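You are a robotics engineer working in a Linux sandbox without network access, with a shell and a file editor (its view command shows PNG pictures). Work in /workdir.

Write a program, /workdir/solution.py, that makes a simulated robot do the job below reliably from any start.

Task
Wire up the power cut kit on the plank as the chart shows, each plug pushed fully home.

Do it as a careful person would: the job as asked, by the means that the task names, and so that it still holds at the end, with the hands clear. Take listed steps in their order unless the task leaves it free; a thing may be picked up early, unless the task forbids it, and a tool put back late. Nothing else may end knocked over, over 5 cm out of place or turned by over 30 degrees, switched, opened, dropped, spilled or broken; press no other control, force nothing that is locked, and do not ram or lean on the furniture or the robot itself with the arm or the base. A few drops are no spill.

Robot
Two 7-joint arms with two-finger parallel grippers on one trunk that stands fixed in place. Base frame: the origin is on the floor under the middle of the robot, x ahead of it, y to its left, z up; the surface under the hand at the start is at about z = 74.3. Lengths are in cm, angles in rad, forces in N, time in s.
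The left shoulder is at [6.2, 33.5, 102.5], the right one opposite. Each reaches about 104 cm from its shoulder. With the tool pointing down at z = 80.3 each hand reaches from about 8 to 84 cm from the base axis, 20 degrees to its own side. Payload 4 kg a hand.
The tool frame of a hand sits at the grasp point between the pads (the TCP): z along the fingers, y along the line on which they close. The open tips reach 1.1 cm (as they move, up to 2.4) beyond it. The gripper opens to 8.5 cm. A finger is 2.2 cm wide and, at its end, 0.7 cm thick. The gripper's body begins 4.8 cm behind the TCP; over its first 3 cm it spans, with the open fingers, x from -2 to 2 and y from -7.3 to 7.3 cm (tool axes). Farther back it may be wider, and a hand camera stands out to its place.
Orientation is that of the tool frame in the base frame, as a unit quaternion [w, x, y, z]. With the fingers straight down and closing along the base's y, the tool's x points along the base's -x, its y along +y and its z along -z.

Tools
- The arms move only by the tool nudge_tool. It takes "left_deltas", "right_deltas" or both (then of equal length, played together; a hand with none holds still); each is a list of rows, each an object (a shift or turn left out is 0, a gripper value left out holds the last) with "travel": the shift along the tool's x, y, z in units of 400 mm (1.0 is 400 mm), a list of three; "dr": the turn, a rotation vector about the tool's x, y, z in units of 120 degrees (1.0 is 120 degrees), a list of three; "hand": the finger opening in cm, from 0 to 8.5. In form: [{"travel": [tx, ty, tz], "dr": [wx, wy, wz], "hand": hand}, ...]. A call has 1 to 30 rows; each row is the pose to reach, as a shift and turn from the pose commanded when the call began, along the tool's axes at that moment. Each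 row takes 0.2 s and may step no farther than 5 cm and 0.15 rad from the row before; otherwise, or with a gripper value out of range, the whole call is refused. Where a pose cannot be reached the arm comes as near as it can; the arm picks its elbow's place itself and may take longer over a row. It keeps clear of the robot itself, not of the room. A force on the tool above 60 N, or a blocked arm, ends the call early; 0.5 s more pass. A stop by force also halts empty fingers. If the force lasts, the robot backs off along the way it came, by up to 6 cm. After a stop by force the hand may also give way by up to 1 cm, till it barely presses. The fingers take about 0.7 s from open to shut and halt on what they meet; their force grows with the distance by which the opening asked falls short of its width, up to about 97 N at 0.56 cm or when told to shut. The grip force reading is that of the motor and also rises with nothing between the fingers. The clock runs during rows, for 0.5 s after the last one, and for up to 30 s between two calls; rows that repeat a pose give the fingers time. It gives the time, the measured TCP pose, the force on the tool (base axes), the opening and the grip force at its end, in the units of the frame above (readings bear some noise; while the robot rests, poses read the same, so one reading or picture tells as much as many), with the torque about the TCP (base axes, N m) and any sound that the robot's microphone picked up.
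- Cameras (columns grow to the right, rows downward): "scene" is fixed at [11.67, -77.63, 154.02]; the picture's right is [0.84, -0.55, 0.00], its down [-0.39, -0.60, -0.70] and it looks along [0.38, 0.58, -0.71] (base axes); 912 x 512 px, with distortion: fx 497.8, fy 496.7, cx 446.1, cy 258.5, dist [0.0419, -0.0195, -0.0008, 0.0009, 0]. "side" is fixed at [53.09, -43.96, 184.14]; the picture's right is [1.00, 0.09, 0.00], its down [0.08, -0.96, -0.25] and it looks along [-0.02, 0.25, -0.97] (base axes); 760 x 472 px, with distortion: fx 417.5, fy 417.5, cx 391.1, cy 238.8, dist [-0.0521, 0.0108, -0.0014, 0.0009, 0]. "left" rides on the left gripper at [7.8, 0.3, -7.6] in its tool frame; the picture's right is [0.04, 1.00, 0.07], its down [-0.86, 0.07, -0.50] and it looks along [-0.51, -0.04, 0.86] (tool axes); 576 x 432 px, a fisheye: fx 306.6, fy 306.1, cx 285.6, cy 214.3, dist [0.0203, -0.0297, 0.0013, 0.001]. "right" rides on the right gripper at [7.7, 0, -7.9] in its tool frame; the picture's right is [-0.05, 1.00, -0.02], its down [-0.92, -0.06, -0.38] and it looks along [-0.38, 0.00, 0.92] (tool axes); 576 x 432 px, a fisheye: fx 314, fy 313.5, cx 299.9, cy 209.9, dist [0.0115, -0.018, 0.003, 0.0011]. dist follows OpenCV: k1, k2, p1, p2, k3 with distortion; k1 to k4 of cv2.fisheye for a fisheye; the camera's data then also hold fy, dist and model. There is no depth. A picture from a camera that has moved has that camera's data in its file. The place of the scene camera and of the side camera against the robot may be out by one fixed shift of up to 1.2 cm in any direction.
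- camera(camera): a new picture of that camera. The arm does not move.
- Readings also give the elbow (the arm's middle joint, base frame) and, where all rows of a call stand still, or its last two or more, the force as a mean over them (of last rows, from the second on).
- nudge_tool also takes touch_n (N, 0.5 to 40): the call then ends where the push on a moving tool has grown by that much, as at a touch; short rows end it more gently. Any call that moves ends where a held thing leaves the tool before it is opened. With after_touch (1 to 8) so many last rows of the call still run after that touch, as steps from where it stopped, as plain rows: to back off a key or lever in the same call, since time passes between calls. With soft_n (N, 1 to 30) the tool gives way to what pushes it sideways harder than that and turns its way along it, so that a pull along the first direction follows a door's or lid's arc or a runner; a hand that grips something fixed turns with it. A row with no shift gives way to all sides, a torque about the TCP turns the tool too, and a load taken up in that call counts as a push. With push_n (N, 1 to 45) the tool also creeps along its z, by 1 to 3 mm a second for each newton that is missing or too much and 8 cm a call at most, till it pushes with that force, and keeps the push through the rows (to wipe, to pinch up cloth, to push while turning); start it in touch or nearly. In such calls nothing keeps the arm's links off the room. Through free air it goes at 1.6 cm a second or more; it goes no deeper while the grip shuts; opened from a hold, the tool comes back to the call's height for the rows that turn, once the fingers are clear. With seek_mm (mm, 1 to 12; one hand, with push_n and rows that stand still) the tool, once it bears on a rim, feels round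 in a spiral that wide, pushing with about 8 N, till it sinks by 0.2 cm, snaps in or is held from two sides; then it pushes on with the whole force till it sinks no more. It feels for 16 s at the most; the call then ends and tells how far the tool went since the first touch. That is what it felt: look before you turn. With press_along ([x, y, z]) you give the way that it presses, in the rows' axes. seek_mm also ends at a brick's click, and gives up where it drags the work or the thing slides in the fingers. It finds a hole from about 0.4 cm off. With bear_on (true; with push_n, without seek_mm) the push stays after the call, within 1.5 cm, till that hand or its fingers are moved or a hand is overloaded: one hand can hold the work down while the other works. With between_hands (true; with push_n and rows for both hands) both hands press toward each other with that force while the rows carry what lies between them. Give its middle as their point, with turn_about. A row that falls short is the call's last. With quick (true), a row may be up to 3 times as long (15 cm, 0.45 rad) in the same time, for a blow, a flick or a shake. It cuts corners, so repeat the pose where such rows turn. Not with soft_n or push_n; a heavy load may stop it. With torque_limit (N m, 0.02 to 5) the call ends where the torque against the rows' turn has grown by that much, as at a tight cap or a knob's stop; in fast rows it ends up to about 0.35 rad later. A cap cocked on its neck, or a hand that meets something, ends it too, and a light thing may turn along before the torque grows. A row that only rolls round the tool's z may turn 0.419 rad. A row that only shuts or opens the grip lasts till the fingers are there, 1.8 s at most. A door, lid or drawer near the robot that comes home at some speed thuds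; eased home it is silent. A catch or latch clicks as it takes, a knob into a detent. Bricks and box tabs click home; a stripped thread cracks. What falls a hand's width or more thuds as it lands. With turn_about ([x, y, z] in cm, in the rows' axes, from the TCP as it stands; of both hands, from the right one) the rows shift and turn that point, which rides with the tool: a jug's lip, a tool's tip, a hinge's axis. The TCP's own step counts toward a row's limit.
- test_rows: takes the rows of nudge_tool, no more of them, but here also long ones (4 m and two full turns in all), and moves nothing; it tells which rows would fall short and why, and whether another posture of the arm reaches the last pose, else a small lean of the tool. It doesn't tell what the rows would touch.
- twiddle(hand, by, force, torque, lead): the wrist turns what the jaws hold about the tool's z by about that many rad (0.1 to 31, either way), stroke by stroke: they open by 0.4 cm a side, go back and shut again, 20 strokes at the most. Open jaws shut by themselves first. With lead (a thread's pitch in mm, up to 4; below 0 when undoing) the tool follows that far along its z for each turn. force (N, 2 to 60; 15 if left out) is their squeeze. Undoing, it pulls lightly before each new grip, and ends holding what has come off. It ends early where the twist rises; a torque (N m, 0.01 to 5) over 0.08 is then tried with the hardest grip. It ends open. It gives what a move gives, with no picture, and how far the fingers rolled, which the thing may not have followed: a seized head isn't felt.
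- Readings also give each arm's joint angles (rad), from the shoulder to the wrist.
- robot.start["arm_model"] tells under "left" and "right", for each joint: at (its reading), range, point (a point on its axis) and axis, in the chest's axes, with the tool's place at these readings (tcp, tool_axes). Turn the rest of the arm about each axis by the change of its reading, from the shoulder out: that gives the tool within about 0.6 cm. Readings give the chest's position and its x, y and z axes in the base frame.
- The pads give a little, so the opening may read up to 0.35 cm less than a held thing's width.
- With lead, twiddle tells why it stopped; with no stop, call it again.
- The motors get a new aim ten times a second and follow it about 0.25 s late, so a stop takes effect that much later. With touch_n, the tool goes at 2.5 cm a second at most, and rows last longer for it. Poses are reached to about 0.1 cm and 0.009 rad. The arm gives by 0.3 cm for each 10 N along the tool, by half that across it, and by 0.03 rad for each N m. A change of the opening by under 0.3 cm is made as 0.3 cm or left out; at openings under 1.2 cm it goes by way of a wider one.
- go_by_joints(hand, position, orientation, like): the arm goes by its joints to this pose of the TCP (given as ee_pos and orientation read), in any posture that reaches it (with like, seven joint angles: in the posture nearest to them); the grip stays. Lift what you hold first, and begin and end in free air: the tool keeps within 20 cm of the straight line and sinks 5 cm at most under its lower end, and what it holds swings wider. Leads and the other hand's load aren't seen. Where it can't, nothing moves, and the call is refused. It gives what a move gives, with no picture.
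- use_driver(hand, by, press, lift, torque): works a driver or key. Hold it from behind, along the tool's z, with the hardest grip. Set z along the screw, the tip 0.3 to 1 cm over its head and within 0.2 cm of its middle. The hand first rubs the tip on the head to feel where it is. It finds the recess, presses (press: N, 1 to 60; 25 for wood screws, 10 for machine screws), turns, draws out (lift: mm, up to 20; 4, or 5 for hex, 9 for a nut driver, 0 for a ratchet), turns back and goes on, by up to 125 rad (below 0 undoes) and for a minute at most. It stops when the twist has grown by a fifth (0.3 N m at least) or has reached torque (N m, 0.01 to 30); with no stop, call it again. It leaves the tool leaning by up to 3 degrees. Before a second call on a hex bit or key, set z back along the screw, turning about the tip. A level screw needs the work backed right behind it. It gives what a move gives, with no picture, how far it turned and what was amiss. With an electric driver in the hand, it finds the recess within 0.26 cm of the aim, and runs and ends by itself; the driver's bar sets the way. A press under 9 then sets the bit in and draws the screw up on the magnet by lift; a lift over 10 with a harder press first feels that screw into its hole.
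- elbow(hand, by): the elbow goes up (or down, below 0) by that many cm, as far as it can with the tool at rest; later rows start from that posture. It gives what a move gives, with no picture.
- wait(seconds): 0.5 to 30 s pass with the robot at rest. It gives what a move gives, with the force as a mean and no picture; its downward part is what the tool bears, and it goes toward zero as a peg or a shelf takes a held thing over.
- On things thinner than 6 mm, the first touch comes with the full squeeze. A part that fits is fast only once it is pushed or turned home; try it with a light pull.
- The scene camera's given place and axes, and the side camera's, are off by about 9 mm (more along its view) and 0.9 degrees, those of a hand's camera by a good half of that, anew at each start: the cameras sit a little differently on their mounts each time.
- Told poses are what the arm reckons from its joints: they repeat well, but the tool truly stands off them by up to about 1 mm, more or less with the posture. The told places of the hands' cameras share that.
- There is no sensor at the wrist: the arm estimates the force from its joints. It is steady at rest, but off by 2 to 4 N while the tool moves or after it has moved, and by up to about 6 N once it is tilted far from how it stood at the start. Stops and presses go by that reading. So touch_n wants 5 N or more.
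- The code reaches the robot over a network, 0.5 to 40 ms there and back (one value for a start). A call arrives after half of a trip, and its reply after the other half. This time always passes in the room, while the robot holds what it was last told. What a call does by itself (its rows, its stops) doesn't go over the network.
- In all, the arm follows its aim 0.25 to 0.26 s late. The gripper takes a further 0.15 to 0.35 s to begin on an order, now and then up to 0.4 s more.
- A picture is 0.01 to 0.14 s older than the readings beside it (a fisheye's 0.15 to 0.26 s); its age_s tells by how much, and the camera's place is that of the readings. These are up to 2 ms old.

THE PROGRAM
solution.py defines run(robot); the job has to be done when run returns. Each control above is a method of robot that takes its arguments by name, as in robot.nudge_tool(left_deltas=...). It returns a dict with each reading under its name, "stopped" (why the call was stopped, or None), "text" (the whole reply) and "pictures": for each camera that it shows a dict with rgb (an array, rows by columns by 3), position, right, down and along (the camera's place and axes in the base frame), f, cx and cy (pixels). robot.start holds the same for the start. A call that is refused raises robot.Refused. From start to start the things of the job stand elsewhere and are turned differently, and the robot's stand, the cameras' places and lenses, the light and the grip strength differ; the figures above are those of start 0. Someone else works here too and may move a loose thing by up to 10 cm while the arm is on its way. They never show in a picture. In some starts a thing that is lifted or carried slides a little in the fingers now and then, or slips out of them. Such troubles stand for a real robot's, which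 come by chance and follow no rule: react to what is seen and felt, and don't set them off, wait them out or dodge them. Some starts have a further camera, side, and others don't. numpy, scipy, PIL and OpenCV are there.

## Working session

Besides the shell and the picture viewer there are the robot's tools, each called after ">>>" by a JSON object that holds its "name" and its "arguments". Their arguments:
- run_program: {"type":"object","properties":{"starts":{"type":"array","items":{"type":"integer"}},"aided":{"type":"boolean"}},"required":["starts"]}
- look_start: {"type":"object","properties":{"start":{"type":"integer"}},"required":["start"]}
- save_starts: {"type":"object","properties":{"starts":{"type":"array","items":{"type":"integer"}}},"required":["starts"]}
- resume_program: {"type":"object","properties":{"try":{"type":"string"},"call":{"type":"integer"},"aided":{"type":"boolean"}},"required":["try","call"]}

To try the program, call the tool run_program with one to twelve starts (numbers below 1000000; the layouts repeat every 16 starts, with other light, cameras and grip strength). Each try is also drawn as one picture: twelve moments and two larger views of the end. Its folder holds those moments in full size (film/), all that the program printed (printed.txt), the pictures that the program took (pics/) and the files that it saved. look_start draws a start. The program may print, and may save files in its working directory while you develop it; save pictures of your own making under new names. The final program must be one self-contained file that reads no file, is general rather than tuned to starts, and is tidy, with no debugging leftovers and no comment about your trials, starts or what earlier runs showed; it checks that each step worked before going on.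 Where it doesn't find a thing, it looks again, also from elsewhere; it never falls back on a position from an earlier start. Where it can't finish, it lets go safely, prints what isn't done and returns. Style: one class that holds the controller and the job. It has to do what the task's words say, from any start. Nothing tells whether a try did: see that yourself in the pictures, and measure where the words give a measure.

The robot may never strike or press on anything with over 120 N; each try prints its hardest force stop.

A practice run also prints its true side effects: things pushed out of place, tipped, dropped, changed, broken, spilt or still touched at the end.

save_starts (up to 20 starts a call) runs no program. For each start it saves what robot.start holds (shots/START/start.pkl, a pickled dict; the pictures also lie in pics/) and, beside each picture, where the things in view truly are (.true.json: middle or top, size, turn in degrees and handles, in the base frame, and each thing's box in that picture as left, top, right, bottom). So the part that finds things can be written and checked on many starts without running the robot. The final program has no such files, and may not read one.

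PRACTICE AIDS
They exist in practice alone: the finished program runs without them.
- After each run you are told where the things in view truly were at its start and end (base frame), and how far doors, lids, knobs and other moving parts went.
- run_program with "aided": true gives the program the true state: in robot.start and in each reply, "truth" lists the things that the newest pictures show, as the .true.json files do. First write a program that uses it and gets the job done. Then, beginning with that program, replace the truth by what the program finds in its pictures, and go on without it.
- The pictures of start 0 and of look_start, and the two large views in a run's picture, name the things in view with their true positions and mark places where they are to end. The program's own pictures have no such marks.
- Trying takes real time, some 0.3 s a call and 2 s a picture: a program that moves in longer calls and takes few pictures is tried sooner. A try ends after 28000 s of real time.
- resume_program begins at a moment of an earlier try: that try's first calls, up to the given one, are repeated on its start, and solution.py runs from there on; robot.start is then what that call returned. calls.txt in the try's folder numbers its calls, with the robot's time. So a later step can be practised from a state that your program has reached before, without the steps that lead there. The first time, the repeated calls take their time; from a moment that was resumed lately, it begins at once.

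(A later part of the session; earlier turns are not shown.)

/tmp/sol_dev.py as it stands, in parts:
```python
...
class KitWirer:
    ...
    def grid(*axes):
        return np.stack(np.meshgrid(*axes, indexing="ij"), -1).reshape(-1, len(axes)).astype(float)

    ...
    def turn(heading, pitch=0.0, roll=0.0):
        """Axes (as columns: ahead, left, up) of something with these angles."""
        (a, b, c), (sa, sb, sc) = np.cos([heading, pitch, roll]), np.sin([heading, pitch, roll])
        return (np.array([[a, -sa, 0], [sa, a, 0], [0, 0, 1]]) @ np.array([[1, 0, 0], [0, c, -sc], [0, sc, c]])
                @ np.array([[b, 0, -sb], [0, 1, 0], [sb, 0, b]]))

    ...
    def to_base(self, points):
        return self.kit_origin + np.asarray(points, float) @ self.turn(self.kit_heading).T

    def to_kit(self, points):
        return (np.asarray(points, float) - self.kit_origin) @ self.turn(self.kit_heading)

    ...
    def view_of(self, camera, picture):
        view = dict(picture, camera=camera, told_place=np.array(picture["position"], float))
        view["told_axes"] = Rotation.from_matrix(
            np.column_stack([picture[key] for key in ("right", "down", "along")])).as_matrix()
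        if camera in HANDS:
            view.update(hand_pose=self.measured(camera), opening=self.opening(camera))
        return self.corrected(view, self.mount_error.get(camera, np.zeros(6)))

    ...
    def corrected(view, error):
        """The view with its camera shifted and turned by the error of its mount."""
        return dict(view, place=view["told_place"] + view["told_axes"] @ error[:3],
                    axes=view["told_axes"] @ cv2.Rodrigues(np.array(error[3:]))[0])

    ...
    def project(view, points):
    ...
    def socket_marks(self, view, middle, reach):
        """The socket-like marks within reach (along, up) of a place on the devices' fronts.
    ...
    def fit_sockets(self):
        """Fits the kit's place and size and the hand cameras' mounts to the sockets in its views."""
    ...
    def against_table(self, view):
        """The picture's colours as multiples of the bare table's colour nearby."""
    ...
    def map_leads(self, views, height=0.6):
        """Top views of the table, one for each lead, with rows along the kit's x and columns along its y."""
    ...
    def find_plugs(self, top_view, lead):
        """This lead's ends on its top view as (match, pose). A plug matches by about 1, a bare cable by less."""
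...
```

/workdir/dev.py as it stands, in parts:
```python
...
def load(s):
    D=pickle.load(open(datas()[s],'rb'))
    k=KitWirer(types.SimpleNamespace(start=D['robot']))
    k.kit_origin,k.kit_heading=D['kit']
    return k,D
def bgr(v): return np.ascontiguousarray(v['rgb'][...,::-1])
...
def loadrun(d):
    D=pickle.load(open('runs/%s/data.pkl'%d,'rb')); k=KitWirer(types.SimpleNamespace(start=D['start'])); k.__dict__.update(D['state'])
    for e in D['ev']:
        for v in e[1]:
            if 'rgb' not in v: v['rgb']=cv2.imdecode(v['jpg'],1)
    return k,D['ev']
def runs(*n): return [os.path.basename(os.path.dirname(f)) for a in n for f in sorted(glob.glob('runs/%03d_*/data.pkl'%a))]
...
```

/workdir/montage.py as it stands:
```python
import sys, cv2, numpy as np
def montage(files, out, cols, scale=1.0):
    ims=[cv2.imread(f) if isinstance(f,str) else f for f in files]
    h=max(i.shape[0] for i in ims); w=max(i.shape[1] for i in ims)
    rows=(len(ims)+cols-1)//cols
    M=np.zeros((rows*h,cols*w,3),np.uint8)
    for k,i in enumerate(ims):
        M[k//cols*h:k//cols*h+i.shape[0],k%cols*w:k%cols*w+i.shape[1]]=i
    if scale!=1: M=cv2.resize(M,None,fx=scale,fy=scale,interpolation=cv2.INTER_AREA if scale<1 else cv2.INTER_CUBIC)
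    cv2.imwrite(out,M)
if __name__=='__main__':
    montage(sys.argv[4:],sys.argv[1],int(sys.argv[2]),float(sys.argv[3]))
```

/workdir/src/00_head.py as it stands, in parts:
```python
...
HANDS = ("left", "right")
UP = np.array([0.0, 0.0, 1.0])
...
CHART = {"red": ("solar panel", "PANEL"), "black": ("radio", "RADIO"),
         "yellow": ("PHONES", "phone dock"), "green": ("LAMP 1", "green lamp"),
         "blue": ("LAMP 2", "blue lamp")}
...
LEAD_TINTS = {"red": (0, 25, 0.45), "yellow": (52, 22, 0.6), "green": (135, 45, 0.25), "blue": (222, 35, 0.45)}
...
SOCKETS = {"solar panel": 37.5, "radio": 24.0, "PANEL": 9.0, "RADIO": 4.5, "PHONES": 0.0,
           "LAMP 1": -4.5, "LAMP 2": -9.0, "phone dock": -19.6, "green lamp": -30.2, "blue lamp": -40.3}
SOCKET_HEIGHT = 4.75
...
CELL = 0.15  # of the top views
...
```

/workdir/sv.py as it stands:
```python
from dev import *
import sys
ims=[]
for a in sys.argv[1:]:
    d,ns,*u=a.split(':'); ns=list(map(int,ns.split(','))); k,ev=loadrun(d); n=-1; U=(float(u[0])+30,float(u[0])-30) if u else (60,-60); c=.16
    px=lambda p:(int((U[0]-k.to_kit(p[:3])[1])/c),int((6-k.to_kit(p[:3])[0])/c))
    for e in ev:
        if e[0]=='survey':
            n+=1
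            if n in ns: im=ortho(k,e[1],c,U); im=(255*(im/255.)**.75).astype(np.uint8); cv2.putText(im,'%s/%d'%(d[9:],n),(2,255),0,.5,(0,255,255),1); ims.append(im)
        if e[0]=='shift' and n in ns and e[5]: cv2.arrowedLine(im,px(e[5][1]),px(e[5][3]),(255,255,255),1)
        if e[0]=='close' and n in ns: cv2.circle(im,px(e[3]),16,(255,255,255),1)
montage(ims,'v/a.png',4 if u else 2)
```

>>> {"name": "run_program", "arguments": {"starts": [80,84,99,73,74,77,78,79]}}

```text
start 80: the program ran to its end; ended at 1851 s after 988 calls; force stops 0; side effects: none; picture: runs/037_start80/film.png
truly, at the start (base frame, cm): red lead middle [59.0, 4.6, 74.5]; red plug middle [58.2, -6.3, 74.9], turned -158.0 degrees; red plug middle [60.3, -8.2, 74.9], turned -177.0 degrees; black lead middle [53.2, 20.5, 74.6]; black plug middle [43.0, 12.9, 74.8], turned 121.0 degrees; black plug middle [54.4, 12.5, 74.8], turned 162.0 degrees; yellow lead middle [44.3, -7.0, 74.6]; yellow plug middle [48.4, 4.0, 74.8], turned -28.0 degrees; yellow plug middle [47.6, -0.3, 74.8], turned -13.0 degrees; green lead middle [52.8, -50.4, 74.6]; green plug middle [42.1, -54.4, 74.9], turned 128.0 degrees; green plug middle [46.1, -60.7, 74.9], turned 120.0 degrees; blue lead middle [43.9, -18.2, 74.6]; blue plug middle [48.3, -6.2, 74.9], turned -31.0 degrees; blue plug middle [53.8, -10.3, 74.9], turned -77.0 degrees
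truly, at the end (base frame, cm): red lead middle [58.4, 12.4, 76.5]; red plug middle [65.3, -3.6, 79.0], turned -100.0 degrees; red plug middle [69.6, 24.5, 78.9], turned -98.0 degrees; black lead middle [58.2, 3.5, 76.8]; black plug middle [64.6, -8.1, 79.0], turned -100.0 degrees; black plug middle [67.6, 11.2, 79.0], turned -99.0 degrees; yellow lead middle [55.1, -22.9, 77.3]; yellow plug middle [64.0, -12.5, 79.0], turned -99.0 degrees; yellow plug middle [61.0, -31.8, 79.0], turned -99.0 degrees; green lead middle [52.3, -28.5, 76.5]; green plug middle [59.4, -42.1, 79.0], turned -100.0 degrees; green plug middle [63.3, -17.0, 79.0], turned -97.0 degrees; blue lead middle [52.5, -35.3, 76.6]; blue plug middle [62.6, -21.5, 79.0], turned -98.0 degrees; blue plug middle [57.9, -52.0, 79.0], turned -100.0 degrees
 RADIO:(brink) LAMP1:0. green:01. bluel:0. LAMP2:(crowd) LAMP2:(crowd) LAMP2:(crowd) LAMP2:(crowd)take0.1/0.1, LAMP2:0. PHONE:take0.6/1.6,aside1.64, phone:(crowd)take0.4/0.2, phone:0. PHONE:01. solar:(spread) solar:(kit) PANEL:0. solar:0. RADIO:0. radio:0. 2055

start 84: the program ran to its end; ended at 1460 s after 770 calls; force stops 0; side effects: none; picture: runs/037_start84/film.png
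truly, at the start (base frame, cm): red lead middle [55.7, 25.4, 73.7]; red plug middle [54.9, 13.0, 74.0], turned -173.0 degrees; red plug middle [59.3, 13.5, 74.0], turned -173.0 degrees; black lead middle [50.1, 25.1, 73.7]; black plug middle [44.3, 16.6, 73.8], turned 153.0 degrees; black plug middle [48.1, 15.3, 73.8], turned 160.0 degrees; yellow lead middle [58.3, -14.6, 73.7]; yellow plug middle [60.5, -6.8, 73.8], turned 17.0 degrees; yellow plug middle [57.6, -4.1, 73.8], turned -10.0 degrees; green lead middle [56.9, -38.5, 74.1]; green plug middle [48.9, -42.7, 74.2], turned 131.0 degrees; green plug middle [52.4, -50.5, 74.0], turned 170.0 degrees; blue lead middle [59.6, -31.4, 73.7]; blue plug middle [51.5, -22.1, 74.0], turned 66.0 degrees; blue plug middle [64.1, -17.7, 74.0], turned -16.0 degrees
truly, at the end (base frame, cm): red lead middle [59.7, 21.0, 75.5]; red plug middle [69.2, 6.7, 78.0], turned -89.0 degrees; red plug middle [68.3, 35.1, 78.0], turned -87.0 degrees; black lead middle [62.7, 11.6, 76.8]; black plug middle [69.3, 2.2, 78.0], turned -89.0 degrees; black plug middle [68.7, 21.7, 78.0], turned -88.0 degrees; yellow lead middle [61.7, -12.0, 75.5]; yellow plug middle [69.4, -2.3, 78.0], turned -87.0 degrees; yellow plug middle [69.9, -21.8, 78.0], turned -89.0 degrees; green lead middle [63.8, -19.5, 76.7]; green plug middle [70.2, -32.2, 78.0], turned -90.0 degrees; green plug middle [69.5, -6.8, 78.0], turned -88.0 degrees; blue lead middle [62.9, -27.4, 76.1]; blue plug middle [69.6, -11.3, 78.0], turned -87.0 degrees; blue plug middle [70.5, -42.2, 78.1], turned -90.0 degrees
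 RADIO:(brink) bluel:0. LAMP2:01. PHONE:01. phone:(kit) phone:0. green:01. LAMP1:0. solar:0. PANEL:0. RADIO:0. radio:(reach) radio:0. 1485

start 99: the program ran to its end; ended at 2877 s after 1669 calls; force stops 0; side effects: none; picture: runs/037_start99/film.png
truly, at the start (base frame, cm): red lead middle [62.3, 30.0, 75.0]; red plug middle [58.8, 19.0, 75.4], turned 164.0 degrees; red plug middle [69.7, 18.0, 75.4], turned -153.0 degrees; black lead middle [56.1, 10.3, 75.0]; black plug middle [56.1, -0.7, 75.3], turned -156.0 degrees; black plug middle [64.2, 3.6, 75.3], turned -164.0 degrees; yellow lead middle [48.8, -13.8, 75.3]; yellow plug middle [40.8, -9.1, 75.3], turned 31.0 degrees; yellow plug middle [44.7, -3.1, 75.3], turned 31.0 degrees; green lead middle [49.8, -23.0, 75.2]; green plug middle [50.1, -29.7, 75.4], turned 164.0 degrees; green plug middle [42.9, -35.0, 75.4], turned 167.0 degrees; blue lead middle [63.1, -19.9, 75.0]; blue plug middle [61.8, -6.4, 75.4], turned -5.0 degrees; blue plug middle [63.1, -8.0, 75.4], turned 2.0 degrees
truly, at the end (base frame, cm): red lead middle [62.3, 18.7, 77.3]; red plug middle [69.5, 3.7, 79.5], turned -98.0 degrees; red plug middle [73.3, 32.0, 79.4], turned -96.0 degrees; black lead middle [61.9, 10.0, 77.6]; black plug middle [68.9, -0.7, 79.4], turned -98.0 degrees; black plug middle [71.5, 18.7, 79.4], turned -97.0 degrees; yellow lead middle [61.0, -14.4, 78.0]; yellow plug middle [68.4, -5.1, 79.4], turned 83.0 degrees; yellow plug middle [65.8, -24.4, 79.5], turned -99.0 degrees; green lead middle [59.9, -21.3, 78.0]; green plug middle [64.3, -34.8, 79.4], turned -98.0 degrees; green plug middle [67.7, -9.5, 79.4], turned -97.0 degrees; blue lead middle [59.1, -28.4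, 77.1]; blue plug middle [63.0, -44.7, 79.4], turned -99.0 degrees; blue plug middle [67.2, -13.8, 79.4], turned -98.0 degrees
 PHONE:(spread) PHONE:(spread) PHONE:(spread) again PHONE:(spread) again PHONE:(spread) again PHONE:(brink) again bluel:nofit,noplan, bluel:(kit) solar:(kit) again LAMP2:nofit,(-)take0.7/1.2,carryX(: the force on), bluel:(crowd) green:01. LAMP1:01. bluel:(crowd) bluel:01. LAMP2:(crowd) again LAMP2:nofit,(-) LAMP2:(crowd) LAMP2:(crowd)carryX( the force on ), LAMP2:carryX(: the force on), LAMP2:01. phone:01. PHONE:nofit,(-) again PHONE:(edge) again PHONE:(edge) again PHONE:(-) PHONE:01. solar:0. PANEL:01. radio:(kit)carryX(the force on t), again radio:(kit)carryX(the force on t), radio:01. RADIO:01. 3229

start 73: the program ran to its end; ended at 1622 s after 862 calls; force stops 0; side effects: none; picture: runs/037_start73/film.png
truly, at the start (base frame, cm): red lead middle [58.3, 12.3, 73.7]; red plug middle [50.7, 2.2, 74.0], turned 162.0 degrees; red plug middle [56.3, 0.4, 74.0], turned 147.0 degrees; black lead middle [46.4, 24.1, 73.8]; black plug middle [49.7, 17.5, 74.0], turned -167.0 degrees; black plug middle [46.9, 13.0, 73.9], turned -156.0 degrees; yellow lead middle [56.8, -15.1, 73.7]; yellow plug middle [53.0, -5.8, 73.9], turned 10.0 degrees; yellow plug middle [57.3, -5.1, 73.9], turned 10.0 degrees; green lead middle [56.7, -33.3, 73.9]; green plug middle [51.0, -44.6, 74.0], turned 152.0 degrees; green plug middle [57.9, -42.3, 74.0], turned 121.0 degrees; blue lead middle [54.1, -32.7, 73.7]; blue plug middle [57.5, -20.2, 74.1], turned -25.0 degrees; blue plug middle [61.5, -22.1, 74.0], turned -25.0 degrees
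truly, at the end (base frame, cm): red lead middle [62.8, 19.8, 75.9]; red plug middle [69.8, 4.0, 78.0], turned -98.0 degrees; red plug middle [73.5, 32.5, 78.0], turned -97.0 degrees; black lead middle [64.4, 10.4, 76.5]; black plug middle [71.7, 19.1, 78.0], turned -97.0 degrees; black plug middle [69.2, -0.3, 78.0], turned -99.0 degrees; yellow lead middle [59.2, -13.3, 75.8]; yellow plug middle [68.6, -4.6, 77.9], turned -97.0 degrees; yellow plug middle [66.1, -23.9, 78.0], turned -98.0 degrees; green lead middle [57.6, -21.1, 75.8]; green plug middle [64.7, -34.4, 78.0], turned -98.0 degrees; green plug middle [68.1, -8.9, 78.0], turned -98.0 degrees; blue lead middle [57.9, -27.9, 75.3]; blue plug middle [67.5, -13.2, 78.0], turned -97.0 degrees; blue plug middle [63.4, -44.3, 78.0], turned -98.0 degrees
 solar:01. PANEL:01. radio:0123FAIL,aside1.58, RADIO:01[blk]2[blk]. again radio:(crowd) radio:01. bluel:01. LAMP2:(crowd) LAMP2:01. phone:0. PHONE:0. LAMP1:(kit) green:01. LAMP1:01. 1708

start 74: the program ran to its end; ended at 1483 s after 818 calls; force stops 0; side effects: none; picture: runs/037_start74/film.png
truly, at the start (base frame, cm): red lead middle [57.4, 42.8, 74.5]; red plug middle [51.9, 35.0, 74.9], turned -138.0 degrees; red plug middle [59.7, 29.0, 74.8], turned -177.0 degrees; black lead middle [51.6, 24.1, 74.7]; black plug middle [53.9, 14.8, 74.7], turned -148.0 degrees; black plug middle [57.9, 15.9, 74.7], turned -171.0 degrees; yellow lead middle [46.7, 14.6, 74.5]; yellow plug middle [43.2, 23.5, 74.7], turned 3.0 degrees; yellow plug middle [48.9, 25.2, 74.7], turned 1.0 degrees; green lead middle [45.1, -19.5, 74.5]; green plug middle [55.1, -24.9, 74.8], turned -109.0 degrees; green plug middle [55.6, -22.9, 74.8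], turned -100.0 degrees; blue lead middle [52.0, -12.1, 74.5]; blue plug middle [50.9, 1.7, 74.8], turned 22.0 degrees; blue plug middle [55.8, -2.8, 74.8], turned -9.0 degrees
truly, at the end (base frame, cm): red lead middle [54.5, 39.5, 76.0]; red plug middle [64.5, 25.5, 78.7], turned -85.0 degrees; red plug middle [61.3, 54.3, 78.7], turned 9.0 degrees; black lead middle [55.7, 29.7, 76.9]; black plug middle [65.0, 21.2, 78.7], turned -84.0 degrees; black plug middle [62.7, 40.7, 78.8], turned -83.0 degrees; yellow lead middle [58.4, 6.4, 76.6]; yellow plug middle [65.4, 17.0, 78.8], turned -83.0 degrees; yellow plug middle [67.6, -2.3, 78.7], turned -84.0 degrees; green lead middle [61.6, 0.1, 77.9]; green plug middle [68.6, -12.8, 78.8], turned -85.0 degrees; green plug middle [65.9, 12.8, 78.7], turned -84.0 degrees; blue lead middle [59.6, -8.9, 76.0]; blue plug middle [66.4, 8.5, 78.8], turned -83.0 degrees; blue plug middle [69.7, -22.7, 78.8], turned -84.0 degrees
 solar:(kit) PANEL:01. solar:(kit)carryX(the force on t), solar:(kit)take0.2/0.0, solar:012. radio:0. RADIO:01. bluel:01. LAMP2:01[blk]2[blk]. phone:01. PHONE:0. LAMP1:nofit,(spread) green:01. LAMP1:01. 1591

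start 77: the program ran to its end; ended at 1776 s after 961 calls; force stops 0; side effects: none; picture: runs/037_start77/film.png
truly, at the start (base frame, cm): red lead middle [58.9, 14.5, 74.9]; red plug middle [57.2, 1.6, 75.2], turned 155.0 degrees; red plug middle [59.9, 4.2, 75.2], turned -163.0 degrees; black lead middle [64.5, 33.1, 74.8]; black plug middle [54.4, 32.5, 75.1], turned 76.0 degrees; black plug middle [57.1, 29.3, 75.1], turned 73.0 degrees; yellow lead middle [50.0, -11.8, 74.8]; yellow plug middle [43.9, -4.1, 75.1], turned 15.0 degrees; yellow plug middle [51.6, -0.6, 75.1], turned 1.0 degrees; green lead middle [56.6, -39.5, 75.2]; green plug middle [48.3, -44.8, 75.2], turned 142.0 degrees; green plug middle [53.0, -52.8, 75.2], turned 155.0 degrees; blue lead middle [61.3, -30.4, 77.5]; blue plug middle [55.8, -21.4, 75.2], turned 26.0 degrees; blue plug middle [57.4, -17.7, 75.2], turned 34.0 degrees
truly, at the end (base frame, cm): red lead middle [66.3, 21.5, 77.6]; red plug middle [75.2, 34.5, 79.1], turned -99.0 degrees; red plug middle [69.9, 6.2, 79.1], turned -102.0 degrees; black lead middle [62.7, 12.9, 76.9]; black plug middle [69.0, 1.9, 79.1], turned -101.0 degrees; black plug middle [72.6, 21.2, 79.1], turned -100.0 degrees; yellow lead middle [60.3, -11.3, 77.7]; yellow plug middle [68.2, -2.3, 79.2], turned -98.0 degrees; yellow plug middle [64.6, -21.4, 79.1], turned -101.0 degrees; green lead middle [56.3, -18.2, 76.9]; green plug middle [62.5, -31.7, 79.1], turned -102.0 degrees; green plug middle [67.4, -6.6, 79.1], turned -99.0 degrees; blue lead middle [54.5, -24.0, 76.4]; blue plug middle [60.6, -41.5, 79.1], turned 80.0 degrees; blue plug middle [66.6, -10.8, 79.1], turned 179.0 degrees
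 bluel:(kit)[thud] LAMP2:(crowd) bluel:(crowd) bluel:0. LAMP2:0. LAMP1:0. green:(crowd) green:(crowd)carryX( the force on ), green:0. PHONE:0. phone:0. solar:0. PANEL:0. radio:nofit,(-)take1.0/0.0, RADIO:(reach)take0.6/1.6,carryX( the force on ), radio:nofit,(-)take1.9/0.0, radio:nofit,(-)take1.4/0.0, radio:0. RADIO:0. 1867

start 78: the program ran to its end; ended at 1894 s after 1032 calls; force stops 0; side effects: none; picture: runs/037_start78/film.png
truly, at the start (base frame, cm): red lead middle [55.9, 35.4, 75.0]; red plug middle [54.5, 22.5, 75.3], turned -168.0 degrees; red plug middle [64.3, 25.2, 75.3], turned -162.0 degrees; black lead middle [59.7, 21.7, 75.0]; black plug middle [57.3, 11.7, 75.2], turned 179.0 degrees; black plug middle [61.7, 11.7, 75.2], turned 179.0 degrees; yellow lead middle [39.1, -2.0, 75.1]; yellow plug middle [45.1, 2.6, 75.2], turned -16.0 degrees; yellow plug middle [43.3, 7.6, 75.2], turned -15.0 degrees; green lead middle [55.5, -19.3, 75.1]; green plug middle [47.2, -27.6, 75.3], turned 133.0 degrees; green plug middle [47.1, -25.4, 75.3], turned 147.0 degrees; blue lead middle [63.8, -18.9, 75.0]; blue plug middle [62.3, -7.8, 75.3], turned 20.0 degrees; blue plug middle [64.6, -5.1, 75.3], turned 12.0 degrees
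truly, at the end (base frame, cm): red lead middle [56.9, 30.5, 76.8]; red plug middle [66.5, 16.6, 79.5], turned -89.0 degrees; red plug middle [65.6, 44.9, 79.4], turned -88.0 degrees; black lead middle [57.9, 21.5, 77.3]; black plug middle [66.6, 12.0, 79.4], turned -89.0 degrees; black plug middle [66.0, 31.5, 79.4], turned -88.0 degrees; yellow lead middle [61.3, -2.9, 78.0]; yellow plug middle [67.3, -12.0, 79.5], turned -90.0 degrees; yellow plug middle [66.7, 7.4, 79.5], turned -87.0 degrees; green lead middle [61.8, -9.9, 77.9]; green plug middle [67.6, -22.5, 79.5], turned -90.0 degrees; green plug middle [66.9, 2.9, 79.4], turned -88.0 degrees; blue lead middle [58.1, -17.2, 76.6]; blue plug middle [67.0, -1.7, 79.4], turned -87.0 degrees; blue plug middle [68.0, -32.5, 79.5], turned -89.0 degrees
 solar:(kit) bluel:(kit) LAMP2:(kit) LAMP2:0. bluel:0. phone:01. PHONE:0. PANEL:0. solar:0. radio:(kit) RADIO:0. radio:0. green:(spread) green:(spread)take0.4/0.0, green:(spread) green:(spread) green:01. LAMP1:(reach)[thud] LAMP1:(reach)[thud] LAMP1:001. 2056

start 79: the program ran to its end; ended at 1388 s after 750 calls; force stops 0; side effects: none; picture: runs/037_start79/film.png
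truly, at the start (base frame, cm): red lead middle [54.9, 32.9, 74.0]; red plug middle [50.9, 19.7, 74.3], turned 161.0 degrees; red plug middle [58.6, 22.5, 74.3], turned 164.0 degrees; black lead middle [58.6, 24.2, 73.9]; black plug middle [58.5, 14.0, 74.1], turned -168.0 degrees; black plug middle [62.8, 14.9, 74.1], turned -168.0 degrees; yellow lead middle [53.5, 1.3, 73.9]; yellow plug middle [45.1, 4.1, 74.1], turned 55.0 degrees; yellow plug middle [44.3, 7.1, 74.1], turned 67.0 degrees; green lead middle [41.8, -23.9, 73.9]; green plug middle [45.1, -36.6, 74.3], turned -157.0 degrees; green plug middle [50.8, -29.8, 74.3], turned -164.0 degrees; blue lead middle [59.3, -13.2, 74.2]; blue plug middle [63.1, 0.9, 74.3], turned 18.0 degrees; blue plug middle [62.5, -7.3, 74.3], turned 28.0 degrees
truly, at the end (base frame, cm): red lead middle [59.3, 32.9, 76.0]; red plug middle [67.8, 18.3, 78.4], turned -93.0 degrees; red plug middle [69.3, 46.7, 78.4], turned -93.0 degrees; black lead middle [59.7, 23.9, 76.3]; black plug middle [67.6, 13.8, 78.3], turned -93.0 degrees; black plug middle [68.5, 33.3, 78.3], turned -93.0 degrees; yellow lead middle [61.3, -0.4, 76.6]; yellow plug middle [67.3, 9.2, 78.4], turned -92.0 degrees; yellow plug middle [66.3, -10.2, 78.3], turned -94.0 degrees; green lead middle [57.5, -7.7, 76.1]; green plug middle [65.7, -20.7, 78.3], turned -93.0 degrees; green plug middle [67.1, 4.8, 78.3], turned -93.0 degrees; blue lead middle [57.1, -14.9, 75.7]; blue plug middle [66.9, 0.2, 78.3], turned -92.0 degrees; blue plug middle [65.2, -30.6, 78.3], turned -94.0 degrees
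 solar:0. PANEL:0. radio:(kit) RADIO:0. radio:0. LAMP2:(kit) bluel:0. LAMP2:0. PHONE:01. phone:(reach)[thud] phone:0. LAMP1:0. green:0. 1364
```

```bash
cd /workdir && grep "=====" runs/037_start99/log.txt | head -12 | sed -E 's/ +/ /g'; python3 sv.py 037_start99:0,1,2,4,6,8,10,11:-10 037_start77:13,14,15,16:20
```

```text
===== 0 PHONES 0.93 [-28.8 -7.45 0.49 127.5 0. 0. ]
===== 1 PHONES 0.93 [-28.95 -8.5 0.49 127.5 0. 0. ]
===== 2 PHONES 0.92 [-29.1 -8.8 0.49 127.5 0. 0. ]
===== 4 PHONES 0.89 [-28.8 -8.8 0.49 135. 0. 0. ]
===== 6 PHONES 0.89 [-28.8 -8.8 0.49 127.5 0. 0. ]
===== 8 PHONES 0.8 [-29.1 -9.1 0.49 -90. 0. 0. ]
===== 10 blue lamp 0.65 [ -6.3 -2.65 0.6 -37.5 0. 0. ]
===== 11 blue lamp 0.98 [-6. -3.7 0.6 97.5 0. 0. ]
===== 12 solar panel 1.31 [ -2.85 23.15 0.6 -52.5 0. 0. ]
===== 14 LAMP 2 0.82 [-12.75 -5.2 0.6 -75. 0. 0. ]
===== 15 blue lamp 1.06 [-10.35 -5.05 0.6 82.5 0. 0. ]
===== 16 green lamp 1.23 [-15.6 -28.9 0.6 -90. 0. 0. ]
```

View /workdir/v/a.png

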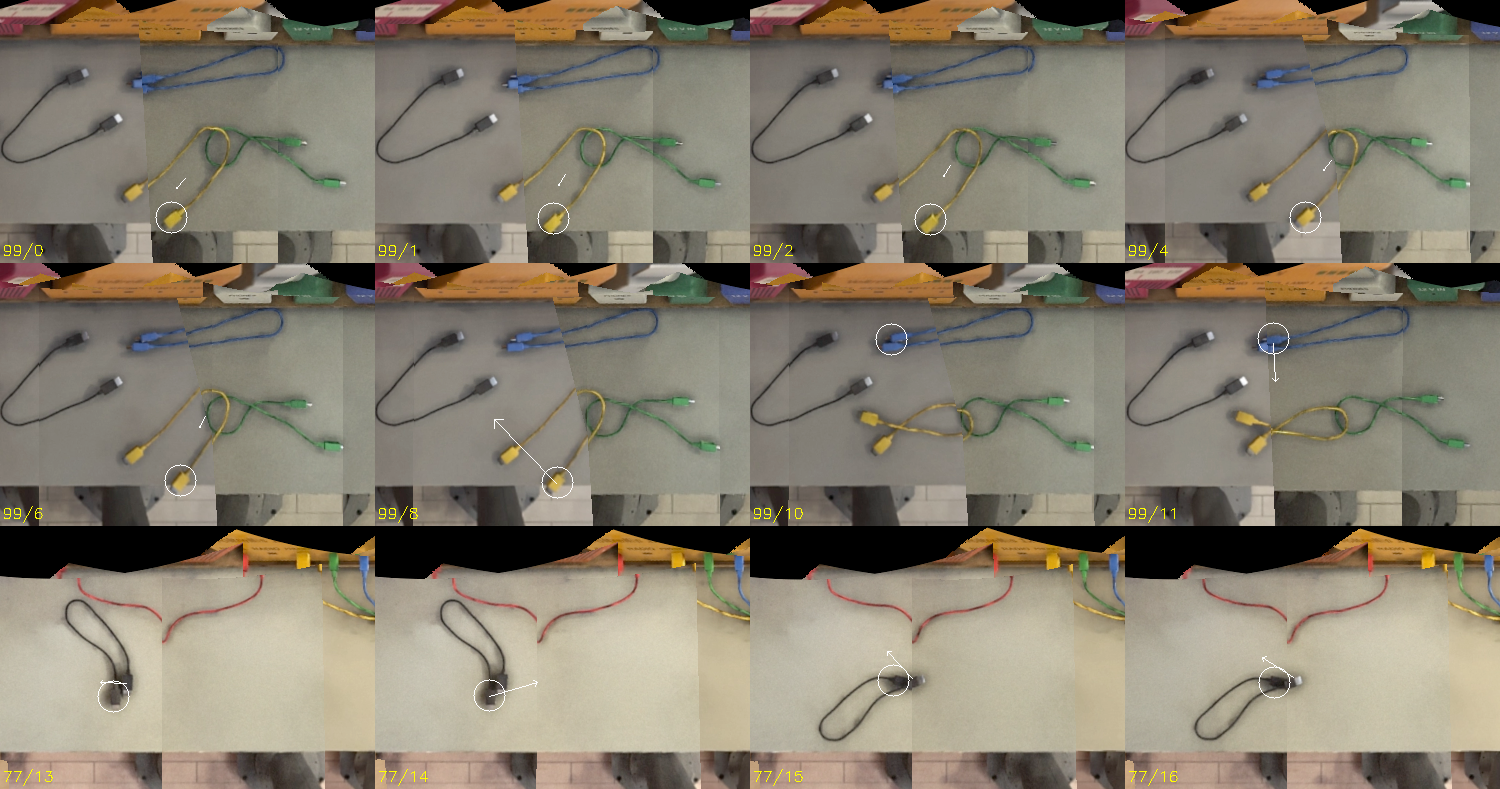

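```bash
cd /workdir && cat > t_col.py <<'E'
from dev import *
from multiprocessing import Pool
def one(d):
    k,ev=loadrun(d); S=[e for e in ev if e[0]=='survey']
    if not S: return []
    V=S[0][1]; k.views=V; k.maps=k.map_leads(V); out=[]
    H=[cv2.cvtColor(k.against_table(v),cv2.COLOR_RGB2HSV) for v in V]
    for lead in CHART:
        P=k.find_plugs(k.maps[lead],lead)
        if not P: continue
        m,p=P[0]
        i=np.argmin([np.linalg.norm(v['place']-p[:3]) for v in V])
        px=k.project(V[i],p[:3]+k.grid([-.6,0,.6],[-.25,0,.25],[0])@k.turn(p[3]).T).round().astype(int)
        h=H[i][px[:,1].clip(0,431),px[:,0].clip(0,575)]; t=LEAD_TINTS.get(lead,(0,0,1))
        out.append((d,lead,m,np.median((h[:,0]-t[0]+180)%360-180),np.median(h[:,1]),np.median(h[:,2]),np.median(h[:,1]*h[:,2]-.06)/t[2]))
    return out
if __name__=='__main__':
    with Pool(2) as p: R=sum(p.map(one,runs(25,26,30,32,34,37),1),[])
    pickle.dump(R,open('/tmp/col.pkl','wb'))
    for lead in CHART:
        r=[x for x in R if x[1]==lead]; A=np.array([x[2:] for x in r])
        print(lead,len(r),'hue',np.percentile(A[:,1],[0,10,90,100]),'rel',np.percentile(A[:,4],[0,5,25,50,100]),'val',np.percentile(A[:,3],[0,50,100]))
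        print('   ',[(x[0][9:],round(x[2],2),round(float(x[6]),2)) for x in sorted(r,key=lambda x:x[2])[:6]])
E
OMP_NUM_THREADS=1 python3 t_col.py
```

```text
red 38 hue [-8.35 -5.49  7.66  9.77] rel [1.18 1.42 1.58 1.7  2.54] val [1.04 1.15 1.51]
    [('72', 1.1, 1.28), ('73', 1.1, 1.45), ('63', 1.15, 1.6), ('57', 1.17, 1.47), ('40', 1.18, 1.18), ('77', 1.2, 1.64)]
black 39 hue [-170.14 -127.07   33.11  133.83] rel [-0.05 -0.05 -0.04 -0.03  0.1 ] val [0.21 0.31 0.49]
    [('86', 0.76, 0.1), ('99', 0.86, -0.01), ('58', 1.08, -0.02), ('45', 1.1, -0.01), ('82', 1.14, -0.05), ('83', 1.14, -0.02)]
yellow 39 hue [-10.72  -9.5   -1.44   4.76] rel [1.05 1.28 1.62 1.76 2.41] val [1.13 1.41 1.76]
    [('99', 0.92, 2.09), ('32', 1.11, 1.05), ('63', 1.11, 1.54), ('67', 1.13, 1.36), ('75', 1.17, 1.43), ('79', 1.17, 1.73)]
green 39 hue [-10.55  -7.92   3.7    9.57] rel [1.09 1.24 1.35 1.54 2.03] val [0.73 0.92 1.11]
    [('73', 1.02, 1.18), ('78', 1.03, 1.37), ('75', 1.04, 1.09), ('72', 1.09, 1.35), ('67', 1.1, 1.32), ('54', 1.11, 1.38)]
blue 39 hue [-4.87 -2.35  2.07  4.24] rel [1.31 1.42 1.61 1.89 2.69] val [1.05 1.34 1.73]
    [('99', 0.92, 2.1), ('67', 1.06, 2.38), ('75', 1.13, 1.31), ('51', 1.15, 2.09), ('63', 1.16, 1.6), ('35', 1.17, 1.73)]
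```

```bash
cd /workdir && cat > t_map.py <<'E'
from dev import *
ims=[]
for d in ('037_start99','034_start67','034_start83'):
    k,ev=loadrun(d); V=[e for e in ev if e[0]=='survey'][0][1]; k.maps=k.map_leads(V)
    M=np.dstack([k.maps['blue'],k.maps['yellow'],k.maps['yellow']])+k.maps['black'][...,None]
    ims.append(cv2.resize((255*M.clip(0,1))[::-1,::-1][:,260:600].astype(np.uint8),None,fx=1.4,fy=1.4))
    print(d,{l:[round(m,2) for m,_ in k.find_plugs(k.maps[l],l)[:3]] for l in CHART},k.table,k.mount_error,k.sightings.values())
    if d=='037_start99': W=[v for v in V if abs(k.to_kit(v['place'])[1])<15]
for v in W: ims.append(cv2.resize(bgr(v)[60:290,120:460],None,fx=1.4,fy=1.4))
montage(ims,'v/a.png',3)
E
python3 t_map.py | sed 's/np.int64//g'
```

```text
037_start99 {'red': [1.31, 1.18, 0.69], 'black': [0.86, 0.81, 0.43], 'yellow': [0.92, 0.88, 0.53], 'green': [1.19, 1.13, 0.59], 'blue': [0.92, 0.79, 0.56]} 74.9543355197064 {'left': array([-0.58, -0.06,  1.52,  0.  ,  0.01,  0.  ]), 'right': array([ 0.27, -0.4 , -0.89, -0.02, -0.01, -0.  ])} dict_values([(3), (5), (5), (5), (5), (5), (5), (5), (4), (3)])
034_start67 {'red': [1.25, 1.22, 0.68], 'black': [1.16, 1.12, 0.58], 'yellow': [1.13, 1.1, 0.56], 'green': [1.1, 1.07, 0.65], 'blue': [1.06, 1.06, 0.61]} 74.766232050126 {'left': array([ 0.39,  0.17,  0.39, -0.  ,  0.01,  0.  ]), 'right': array([-0.28, -0.16, -0.43,  0.  , -0.  ,  0.  ])} dict_values([(3), (4), (5), (6), (6), (6), (5), (6), (4), (3)])
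034_start83 {'red': [1.27, 1.2, 0.63], 'black': [1.14, 1.06, 0.68], 'yellow': [1.26, 1.25, 0.62], 'green': [1.27, 1.26, 0.87], 'blue': [1.19, 1.18, 0.64]} 74.83115302854148 {'left': array([ 0.4 , -0.18, -0.39,  0.01, -0.  , -0.01]), 'right': array([ 0.1 , -0.17, -0.23, -0.  , -0.01,  0.  ])} dict_values([(3), (5), (5), (6), (7), (6), (5), (6), (5), (3)])
```

View /workdir/v/a.png

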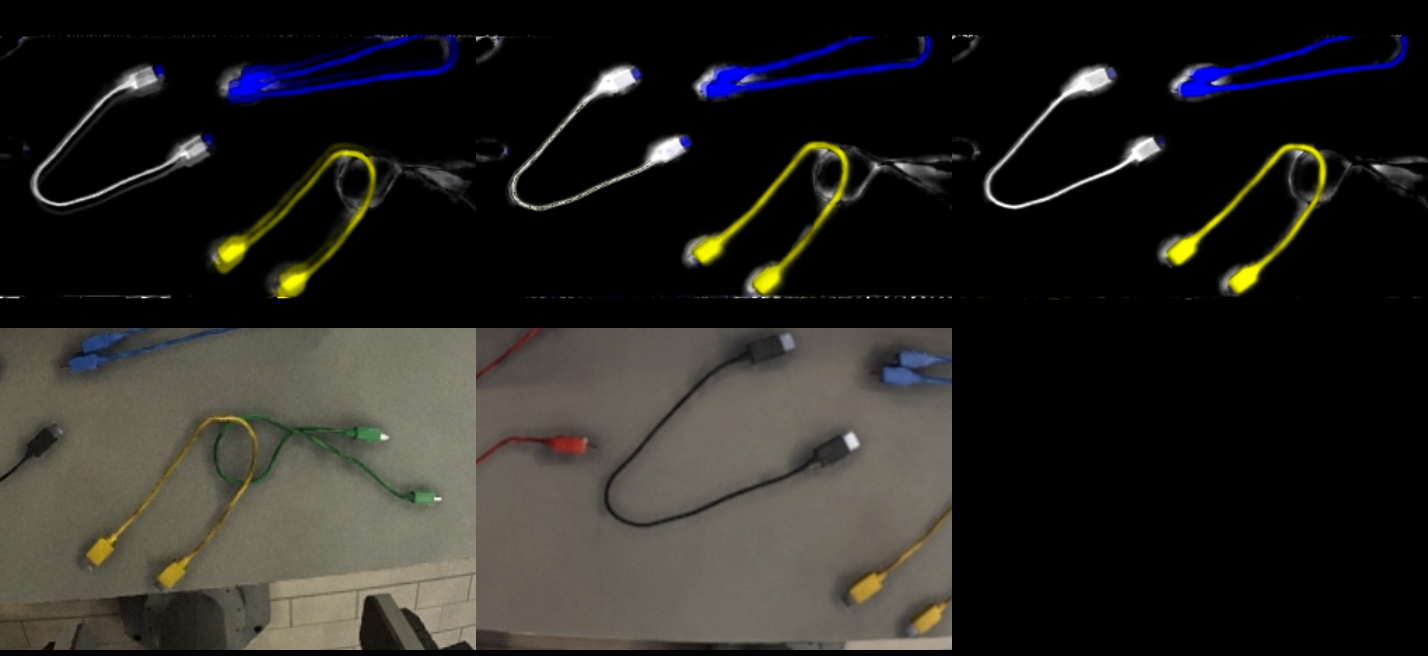

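```bash
cd /workdir && cat > t_gh.py <<'E'
from dev import *
from multiprocessing import Pool
def offs(k,V):
    M=[k.map_leads([v for v in V if v['camera']==h]) for h in HANDS]
    A,B=[sum(m[l] for l in LEAD_TINTS) for m in M]
    c=int(62.5/CELL); w=int(14/CELL)
    a=A[25:200,c-w:c+w]; b=B[15:210,c-w-10:c+w+10]
    r=cv2.matchTemplate(b,a,cv2.TM_CCORR_NORMED); i,j=np.unravel_index(r.argmax(),r.shape)
    return '%.2f/%.2f'%((i-10)*CELL,(j-10)*CELL)
def one(d):
    k,ev=loadrun(d); S=[e for e in ev if e[0]=='survey']
    return d[9:]+':'+','.join(offs(k,e[1]) for e in (S[:8] if '99' in d else S[:1]))+'(%.1f %.1f)'%tuple(k.mount_error[h][2] for h in HANDS)
if __name__=='__main__':
    with Pool(2) as p: print('  '.join(p.map(one,runs(26,32,34,37),1)))
E
OMP_NUM_THREADS=1 python3 t_gh.py; grep -E "FIT|ROCK" runs/037_start99/log.txt | sed -E 's/ +/ /g; s/true None//' | grep -A2 -B1 "FIT 4" | head -24;  python3 - <<'E'
import json
for s in ('037_start99','034_start67'):
  for h in ('left','right'):
    j=json.load(open('/workdir/runs/%s/pics/000_%s.json'%(s,h))); print({a:j[a] for a in j if a in('f','fx','fy','cx','cy','dist','age_s')})
E
```

```text
32:0.00/0.00(-0.6 0.4)  33:0.45/0.00(-0.8 0.3)  34:-0.15/-0.15(0.7 -0.8)  35:-0.15/0.00(0.1 -0.3)  36:0.15/0.00(0.4 -1.1)  37:-0.30/-0.30(1.1 1.0)  38:0.15/-0.15(0.4 -0.8)  39:0.15/0.15(-0.6 0.3)  51:0.00/0.15(-0.1 -0.0)  54:0.00/0.00(0.4 -0.9)  57:-0.15/-0.15(-0.4 -0.8)  58:-0.30/0.15(0.3 -0.2)  59:-0.15/0.00(0.0 0.8)  60:-0.30/0.00(-0.1 -0.4)  62:-0.15/0.00(-0.5 0.5)  63:0.30/0.00(-0.1 -0.3)  67:0.30/0.15(0.4 -0.4)  72:0.15/0.45(-0.0 0.7)  75:0.15/0.00(0.5 -0.0)  76:0.00/0.15(0.7 0.0)  82:0.15/0.00(0.5 -0.5)  83:0.00/0.15(-0.4 -0.2)  86:0.00/0.00(1.6 0.5)  87:-0.15/0.15(1.0 -0.4)  73:-0.30/0.15(-0.2 0.0)  74:0.00/0.00(-0.9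 -0.1)  77:0.15/0.00(1.1 -0.0)  78:0.15/0.15(0.5 -0.9)  79:0.00/0.00(1.7 -0.0)  80:0.15/0.00(-0.2 -0.9)  84:0.00/0.00(0.3 -1.1)  99:-0.90/-0.15,-0.90/-0.15,-0.90/-0.15,-0.90/-0.15,-0.90/-0.15,-0.90/-0.15,-0.90/-0.15,-0.90/-0.15(1.5 -0.9)
FIT 3 [-15.4 -28.8 0.6 -90.72 -0.01 0.02] 
FIT 4 [-15.4 -28.79 0.6 -90.26 -0.01 0.01] 
ROCK 18 [0.47 0.04 0.03]
ROCK 27 [0.98 0.07 0.08]
--
FIT 3 [ -23.07 -35.69 0.6 -130.8 -0. 0.05] 
FIT 4 [ -23.07 -35.67 0.6 -130.54 -0.01 0.05] 
ROCK 18 [0.47 0.12 0.03]
ROCK 27 [0.98 0.11 0.03]
--
FIT 3 [-9.45 5.14 0.8 28.81 -9.55 0. ] 
FIT 4 [ -9.46 5.14 0.82 29.03 -10.48 0. ] 
ROCK 18 [0.42 0.12 0.05]
ROCK 27 [0.97 0.11 0.05]
--
FIT 3 [-15.09 -16.99 0.69 35.66 -3.1 45. ] 
FIT 4 [-15.03 -16.98 0.6 34.87 -0.01 14.38] 
FIT 3 [ -9.64 -11.72 0.69 34.08 -2.01 45. ] 
FIT 4 [ -9.66 -11.71 0.7 33.94 -2.53 45. ] 
ROCK 18 [ 0.33 0.09 -0.18]
ROCK 27 [ 1.19 -0.06 -0.1 ]
--
FIT 3 [-23.23 -0.95 0.46 133.71 -0.01 0.04] 
FIT 4 [-23.23 -0.97 0.49 134.44 -0.01 0.04] 
{'f': 328.2, 'cx': 292.2, 'cy': 212.7, 'fy': 327.6, 'dist': [-0.0058, -0.0293, -0.0024, 0.0006], 'age_s': 0.18}
{'f': 294.8, 'cx': 284.7, 'cy': 216.0, 'fy': 294.3, 'dist': [0.0366, -0.0302, 0.0039, 0.0022], 'age_s': 0.2}
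{'f': 309.6, 'cx': 285.2, 'cy': 208.4, 'fy': 309.1, 'dist': [0.0422, -0.0132, 0.0056, 0.0019], 'age_s': 0.201}
{'f': 313.3, 'cx': 299.5, 'cy': 218.0, 'fy': 312.7, 'dist': [-0.0019, -0.0241, -0.0022, 0.0006], 'age_s': 0.22}
```

```bash
cd /workdir && cat > t_cal.py <<'E'
from dev import *
import json,sys
from multiprocessing import Pool
def calviews(d):
    f='/tmp/cal_%s.pkl'%d
    k,ev=loadrun(d); S=[e for e in ev if e[0]=='survey'][0][1]
    if not os.path.exists(f):
        pics=sorted([p for p in glob.glob('runs/%s/pics/*.png'%d) if '/000_' not in p],key=lambda f:int(f.split('/')[-1].split('_')[0]))
        V=[]
        for p in pics[:14]:
            j=json.load(open(p[:-3]+'json')); j['rgb']=cv2.imread(p)[...,::-1].copy(); h=p.split('_')[-1][:-4]
            v=k.view_of(h,j); pl=k.to_kit(v['place'])
            if pl[2]>28: continue
            marks=k.socket_marks(v,[0,pl[1],SOCKET_HEIGHT],(22,6))
            v['marks']=[(fl,k.project(v,k.to_base(at))) for fl,m,at in marks if m>.88]; del v['rgb']; V.append(v)
        pickle.dump(V,open(f,'wb'))
    k.kit_views=pickle.load(open(f,'rb'))
    return k,S
if __name__=='__main__':
    k,S=calviews('037_start99')
    def rep():
        print(k.mount_error,k.table)
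        for h in HANDS:
            M=k.map_leads([k.corrected(v,k.mount_error[h]) for v in S if v['camera']==h])
            print(h,[p[:2].round(1).tolist() for l in ('yellow','black') for m,p in k.find_plugs(M[l],l)[:2]])
    rep()
    for v in k.kit_views:
        P=k.project(v,np.array(list(k.socket.values())))
        print(v['camera'][0],k.to_kit(v['place']).round(0),' '.join('%d:%.1f'%(np.linalg.norm(P-p,axis=1).argmin(),np.linalg.norm(P-p,axis=1).min()) for f,p in v['marks']))
    k.fit_sockets(); rep()
E
python3 t_cal.py
```

```text
{'left': array([-0.58, -0.06,  1.52,  0.  ,  0.01,  0.  ]), 'right': array([ 0.27, -0.4 , -0.89, -0.02, -0.01, -0.  ])} 74.9543355197064
left [[44.9, -3.0], [41.0, -9.2], [56.3, -0.5], [64.3, 4.0]]
right [[44.3, -2.6], [40.3, -8.8], [55.8, -0.7], [63.8, 3.7]]
l [-14.  30.  20.] 2:1.8 0:0.2 1:0.1
l [-14.   8.  20.] 6:0.2 5:0.0 2:0.5 4:0.3 3:0.4
l [-7.  3. 20.] 6:1.0 5:0.7 2:0.3 4:0.5 3:0.2
l [-7. 18. 20.] 2:0.4 1:0.1 4:0.6 3:0.1
l [-7. 34. 20.] 0:0.5 1:0.4
l [-13.  32.  20.] 0:0.4 1:0.0
l [-13.  12.  21.] 2:0.3 1:0.9 3:0.2
r [-7. -2. 22.] 6:0.4 5:0.4 2:0.7 7:0.3 4:0.5 3:0.6
r [ -7. -17.  22.] 8:0.6 6:0.3 5:0.3 7:0.1 4:0.1 3:0.0
r [ -7. -33.  22.] 9:0.8 8:1.1 7:1.6
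r [-15. -30.  22.] 9:0.1 8:1.0
r [-15. -11.  22.] 6:1.0 5:0.9 7:0.1 4:0.2
{'left': array([-0.43, -0.1 ,  1.45,  0.  , -0.  , -0.  ]), 'right': array([ 0.29, -0.81, -1.04, -0.04, -0.  , -0.  ])} 74.95440894107696
left [[44.9, -2.9], [40.9, -9.1], [56.2, -0.2], [64.3, 4.2]]
right [[43.9, -2.7], [39.9, -8.6], [55.5, -0.7], [63.5, 3.5]]
```

```bash
cd /workdir && cat > t_cal2.py <<'E'
from t_cal import *
def fit(k,fs,rs=0.02,ts=(.5,.5,.5)):
    S0=np.array(list(k.socket.values())); along=np.array(list(SOCKETS.values())); bat=np.array([n.isupper() for n in SOCKETS])
    obs=[]
    for v in k.kit_views:
        P=k.project(v,S0); o=[(np.linalg.norm(P-p,axis=1).argmin(),p) for f,p in v['marks'] if np.linalg.norm(P-p,axis=1).min()<3]
        if o: obs.append((v,np.array([a for a,b in o]),np.array([b for a,b in o])))
    start=np.r_[k.kit_origin+SOCKET_HEIGHT*UP,k.kit_heading,.99,np.zeros(12+30+2)]
    slack=np.r_[9,9,9,1,.1,(list(ts)+[rs]*3)*2,np.where(bat[:,None],.03,[.08,.25,.05]).ravel(),fs,fs]
    def cv(v,s):
        i=HANDS.index(v['camera']); w=k.corrected(v,s[5+6*i:11+6*i]); w['f']=v['f']*(1+s[47+i]); w['fy']=v['fy']*(1+s[47+i]); return w
    def mis(s):
        P=s[:3]+(np.c_[0*along,along*np.where(bat,s[4],1),0*along]+s[17:47].reshape(-1,3))@k.turn(s[3]).T
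        return np.concatenate([(k.project(cv(v,s),P[i])-p).ravel() for v,i,p in obs])
    s=least_squares(lambda s:np.r_[mis(s),.5*(s-start)/slack],start,loss='soft_l1',f_scale=.6,x_scale=slack,max_nfev=25).x
    # where the two hands put a table point between them
    pt=k.to_base([-15,0,.5]); got=[]
    for h in HANDS:
        v=min([v for v in k.S if v['camera']==h],key=lambda v:np.linalg.norm(v['place']-pt))
        px=k.project(v,pt+(k.turn(k.kit_heading)@np.r_[k.off,0] if h=='right' else 0)); z=s[2]-SOCKET_HEIGHT*s[4]+.5
        got.append(least_squares(lambda q:k.project(cv(v,s),np.r_[q,z])-px,pt[:2]).x)
    return np.r_[np.sqrt(np.mean(mis(s)**2)),np.linalg.norm(got[1]-got[0]),s[5:17],s[47:]]
def one(d):
    from t_gh import offs
    k,k_S=calviews(d); k.S=k_S; f='/tmp/off_%s.npy'%d
    if not os.path.exists(f): np.save(f,np.array(offs(k,k_S).split('/'),float))
    k.off=np.load(f)
    return [fit(k,*a) for a in CF]
CF=[(1e-5,),(.02,),(1e-5,.008,(.3,.3,.7)),(1e-5,.005,(.3,.3,.7))]
if __name__=='__main__':
    D=runs(26,32,34,37)
    with Pool(2) as p: R=np.array(p.map(one,D,1))
    np.set_printoptions(precision=3)
    for i,c in enumerate(CF): print(c,'px',R[:,i,0].mean().round(3),'gap rms',np.sqrt((R[:,i,1]**2).mean()).round(2),np.sort(R[:,i,1])[-4:],'\n   sd',np.sqrt((R[:,i,2:14].reshape(-1,6)**2).mean(0)),np.sqrt((R[:,i,14:]**2).mean()))
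E
time OMP_NUM_THREADS=1 python3 t_cal2.py
```

```text
(1e-05,) px 0.282 gap rms 0.25 [0.417 0.426 0.456 0.675] 
   sd [0.322 0.335 0.642 0.009 0.005 0.005] 1.2163426491288885e-08
(0.02,) px 0.285 gap rms 0.25 [0.467 0.471 0.471 0.479] 
   sd [0.317 0.322 0.598 0.008 0.005 0.005] 0.005472315446986663
(1e-05, 0.008, (0.3, 0.3, 0.7)) px 0.306 gap rms 0.22 [0.337 0.41  0.425 0.515] 
   sd [0.313 0.319 0.638 0.007 0.005 0.005] 1.2104989121848009e-08
(1e-05, 0.005, (0.3, 0.3, 0.7)) px 0.339 gap rms 0.21 [0.395 0.395 0.399 0.445] 
   sd [0.318 0.314 0.628 0.006 0.004 0.005] 1.203548540719224e-08
real	1m0.549s
user	1m50.597s
sys	0m5.367s
```

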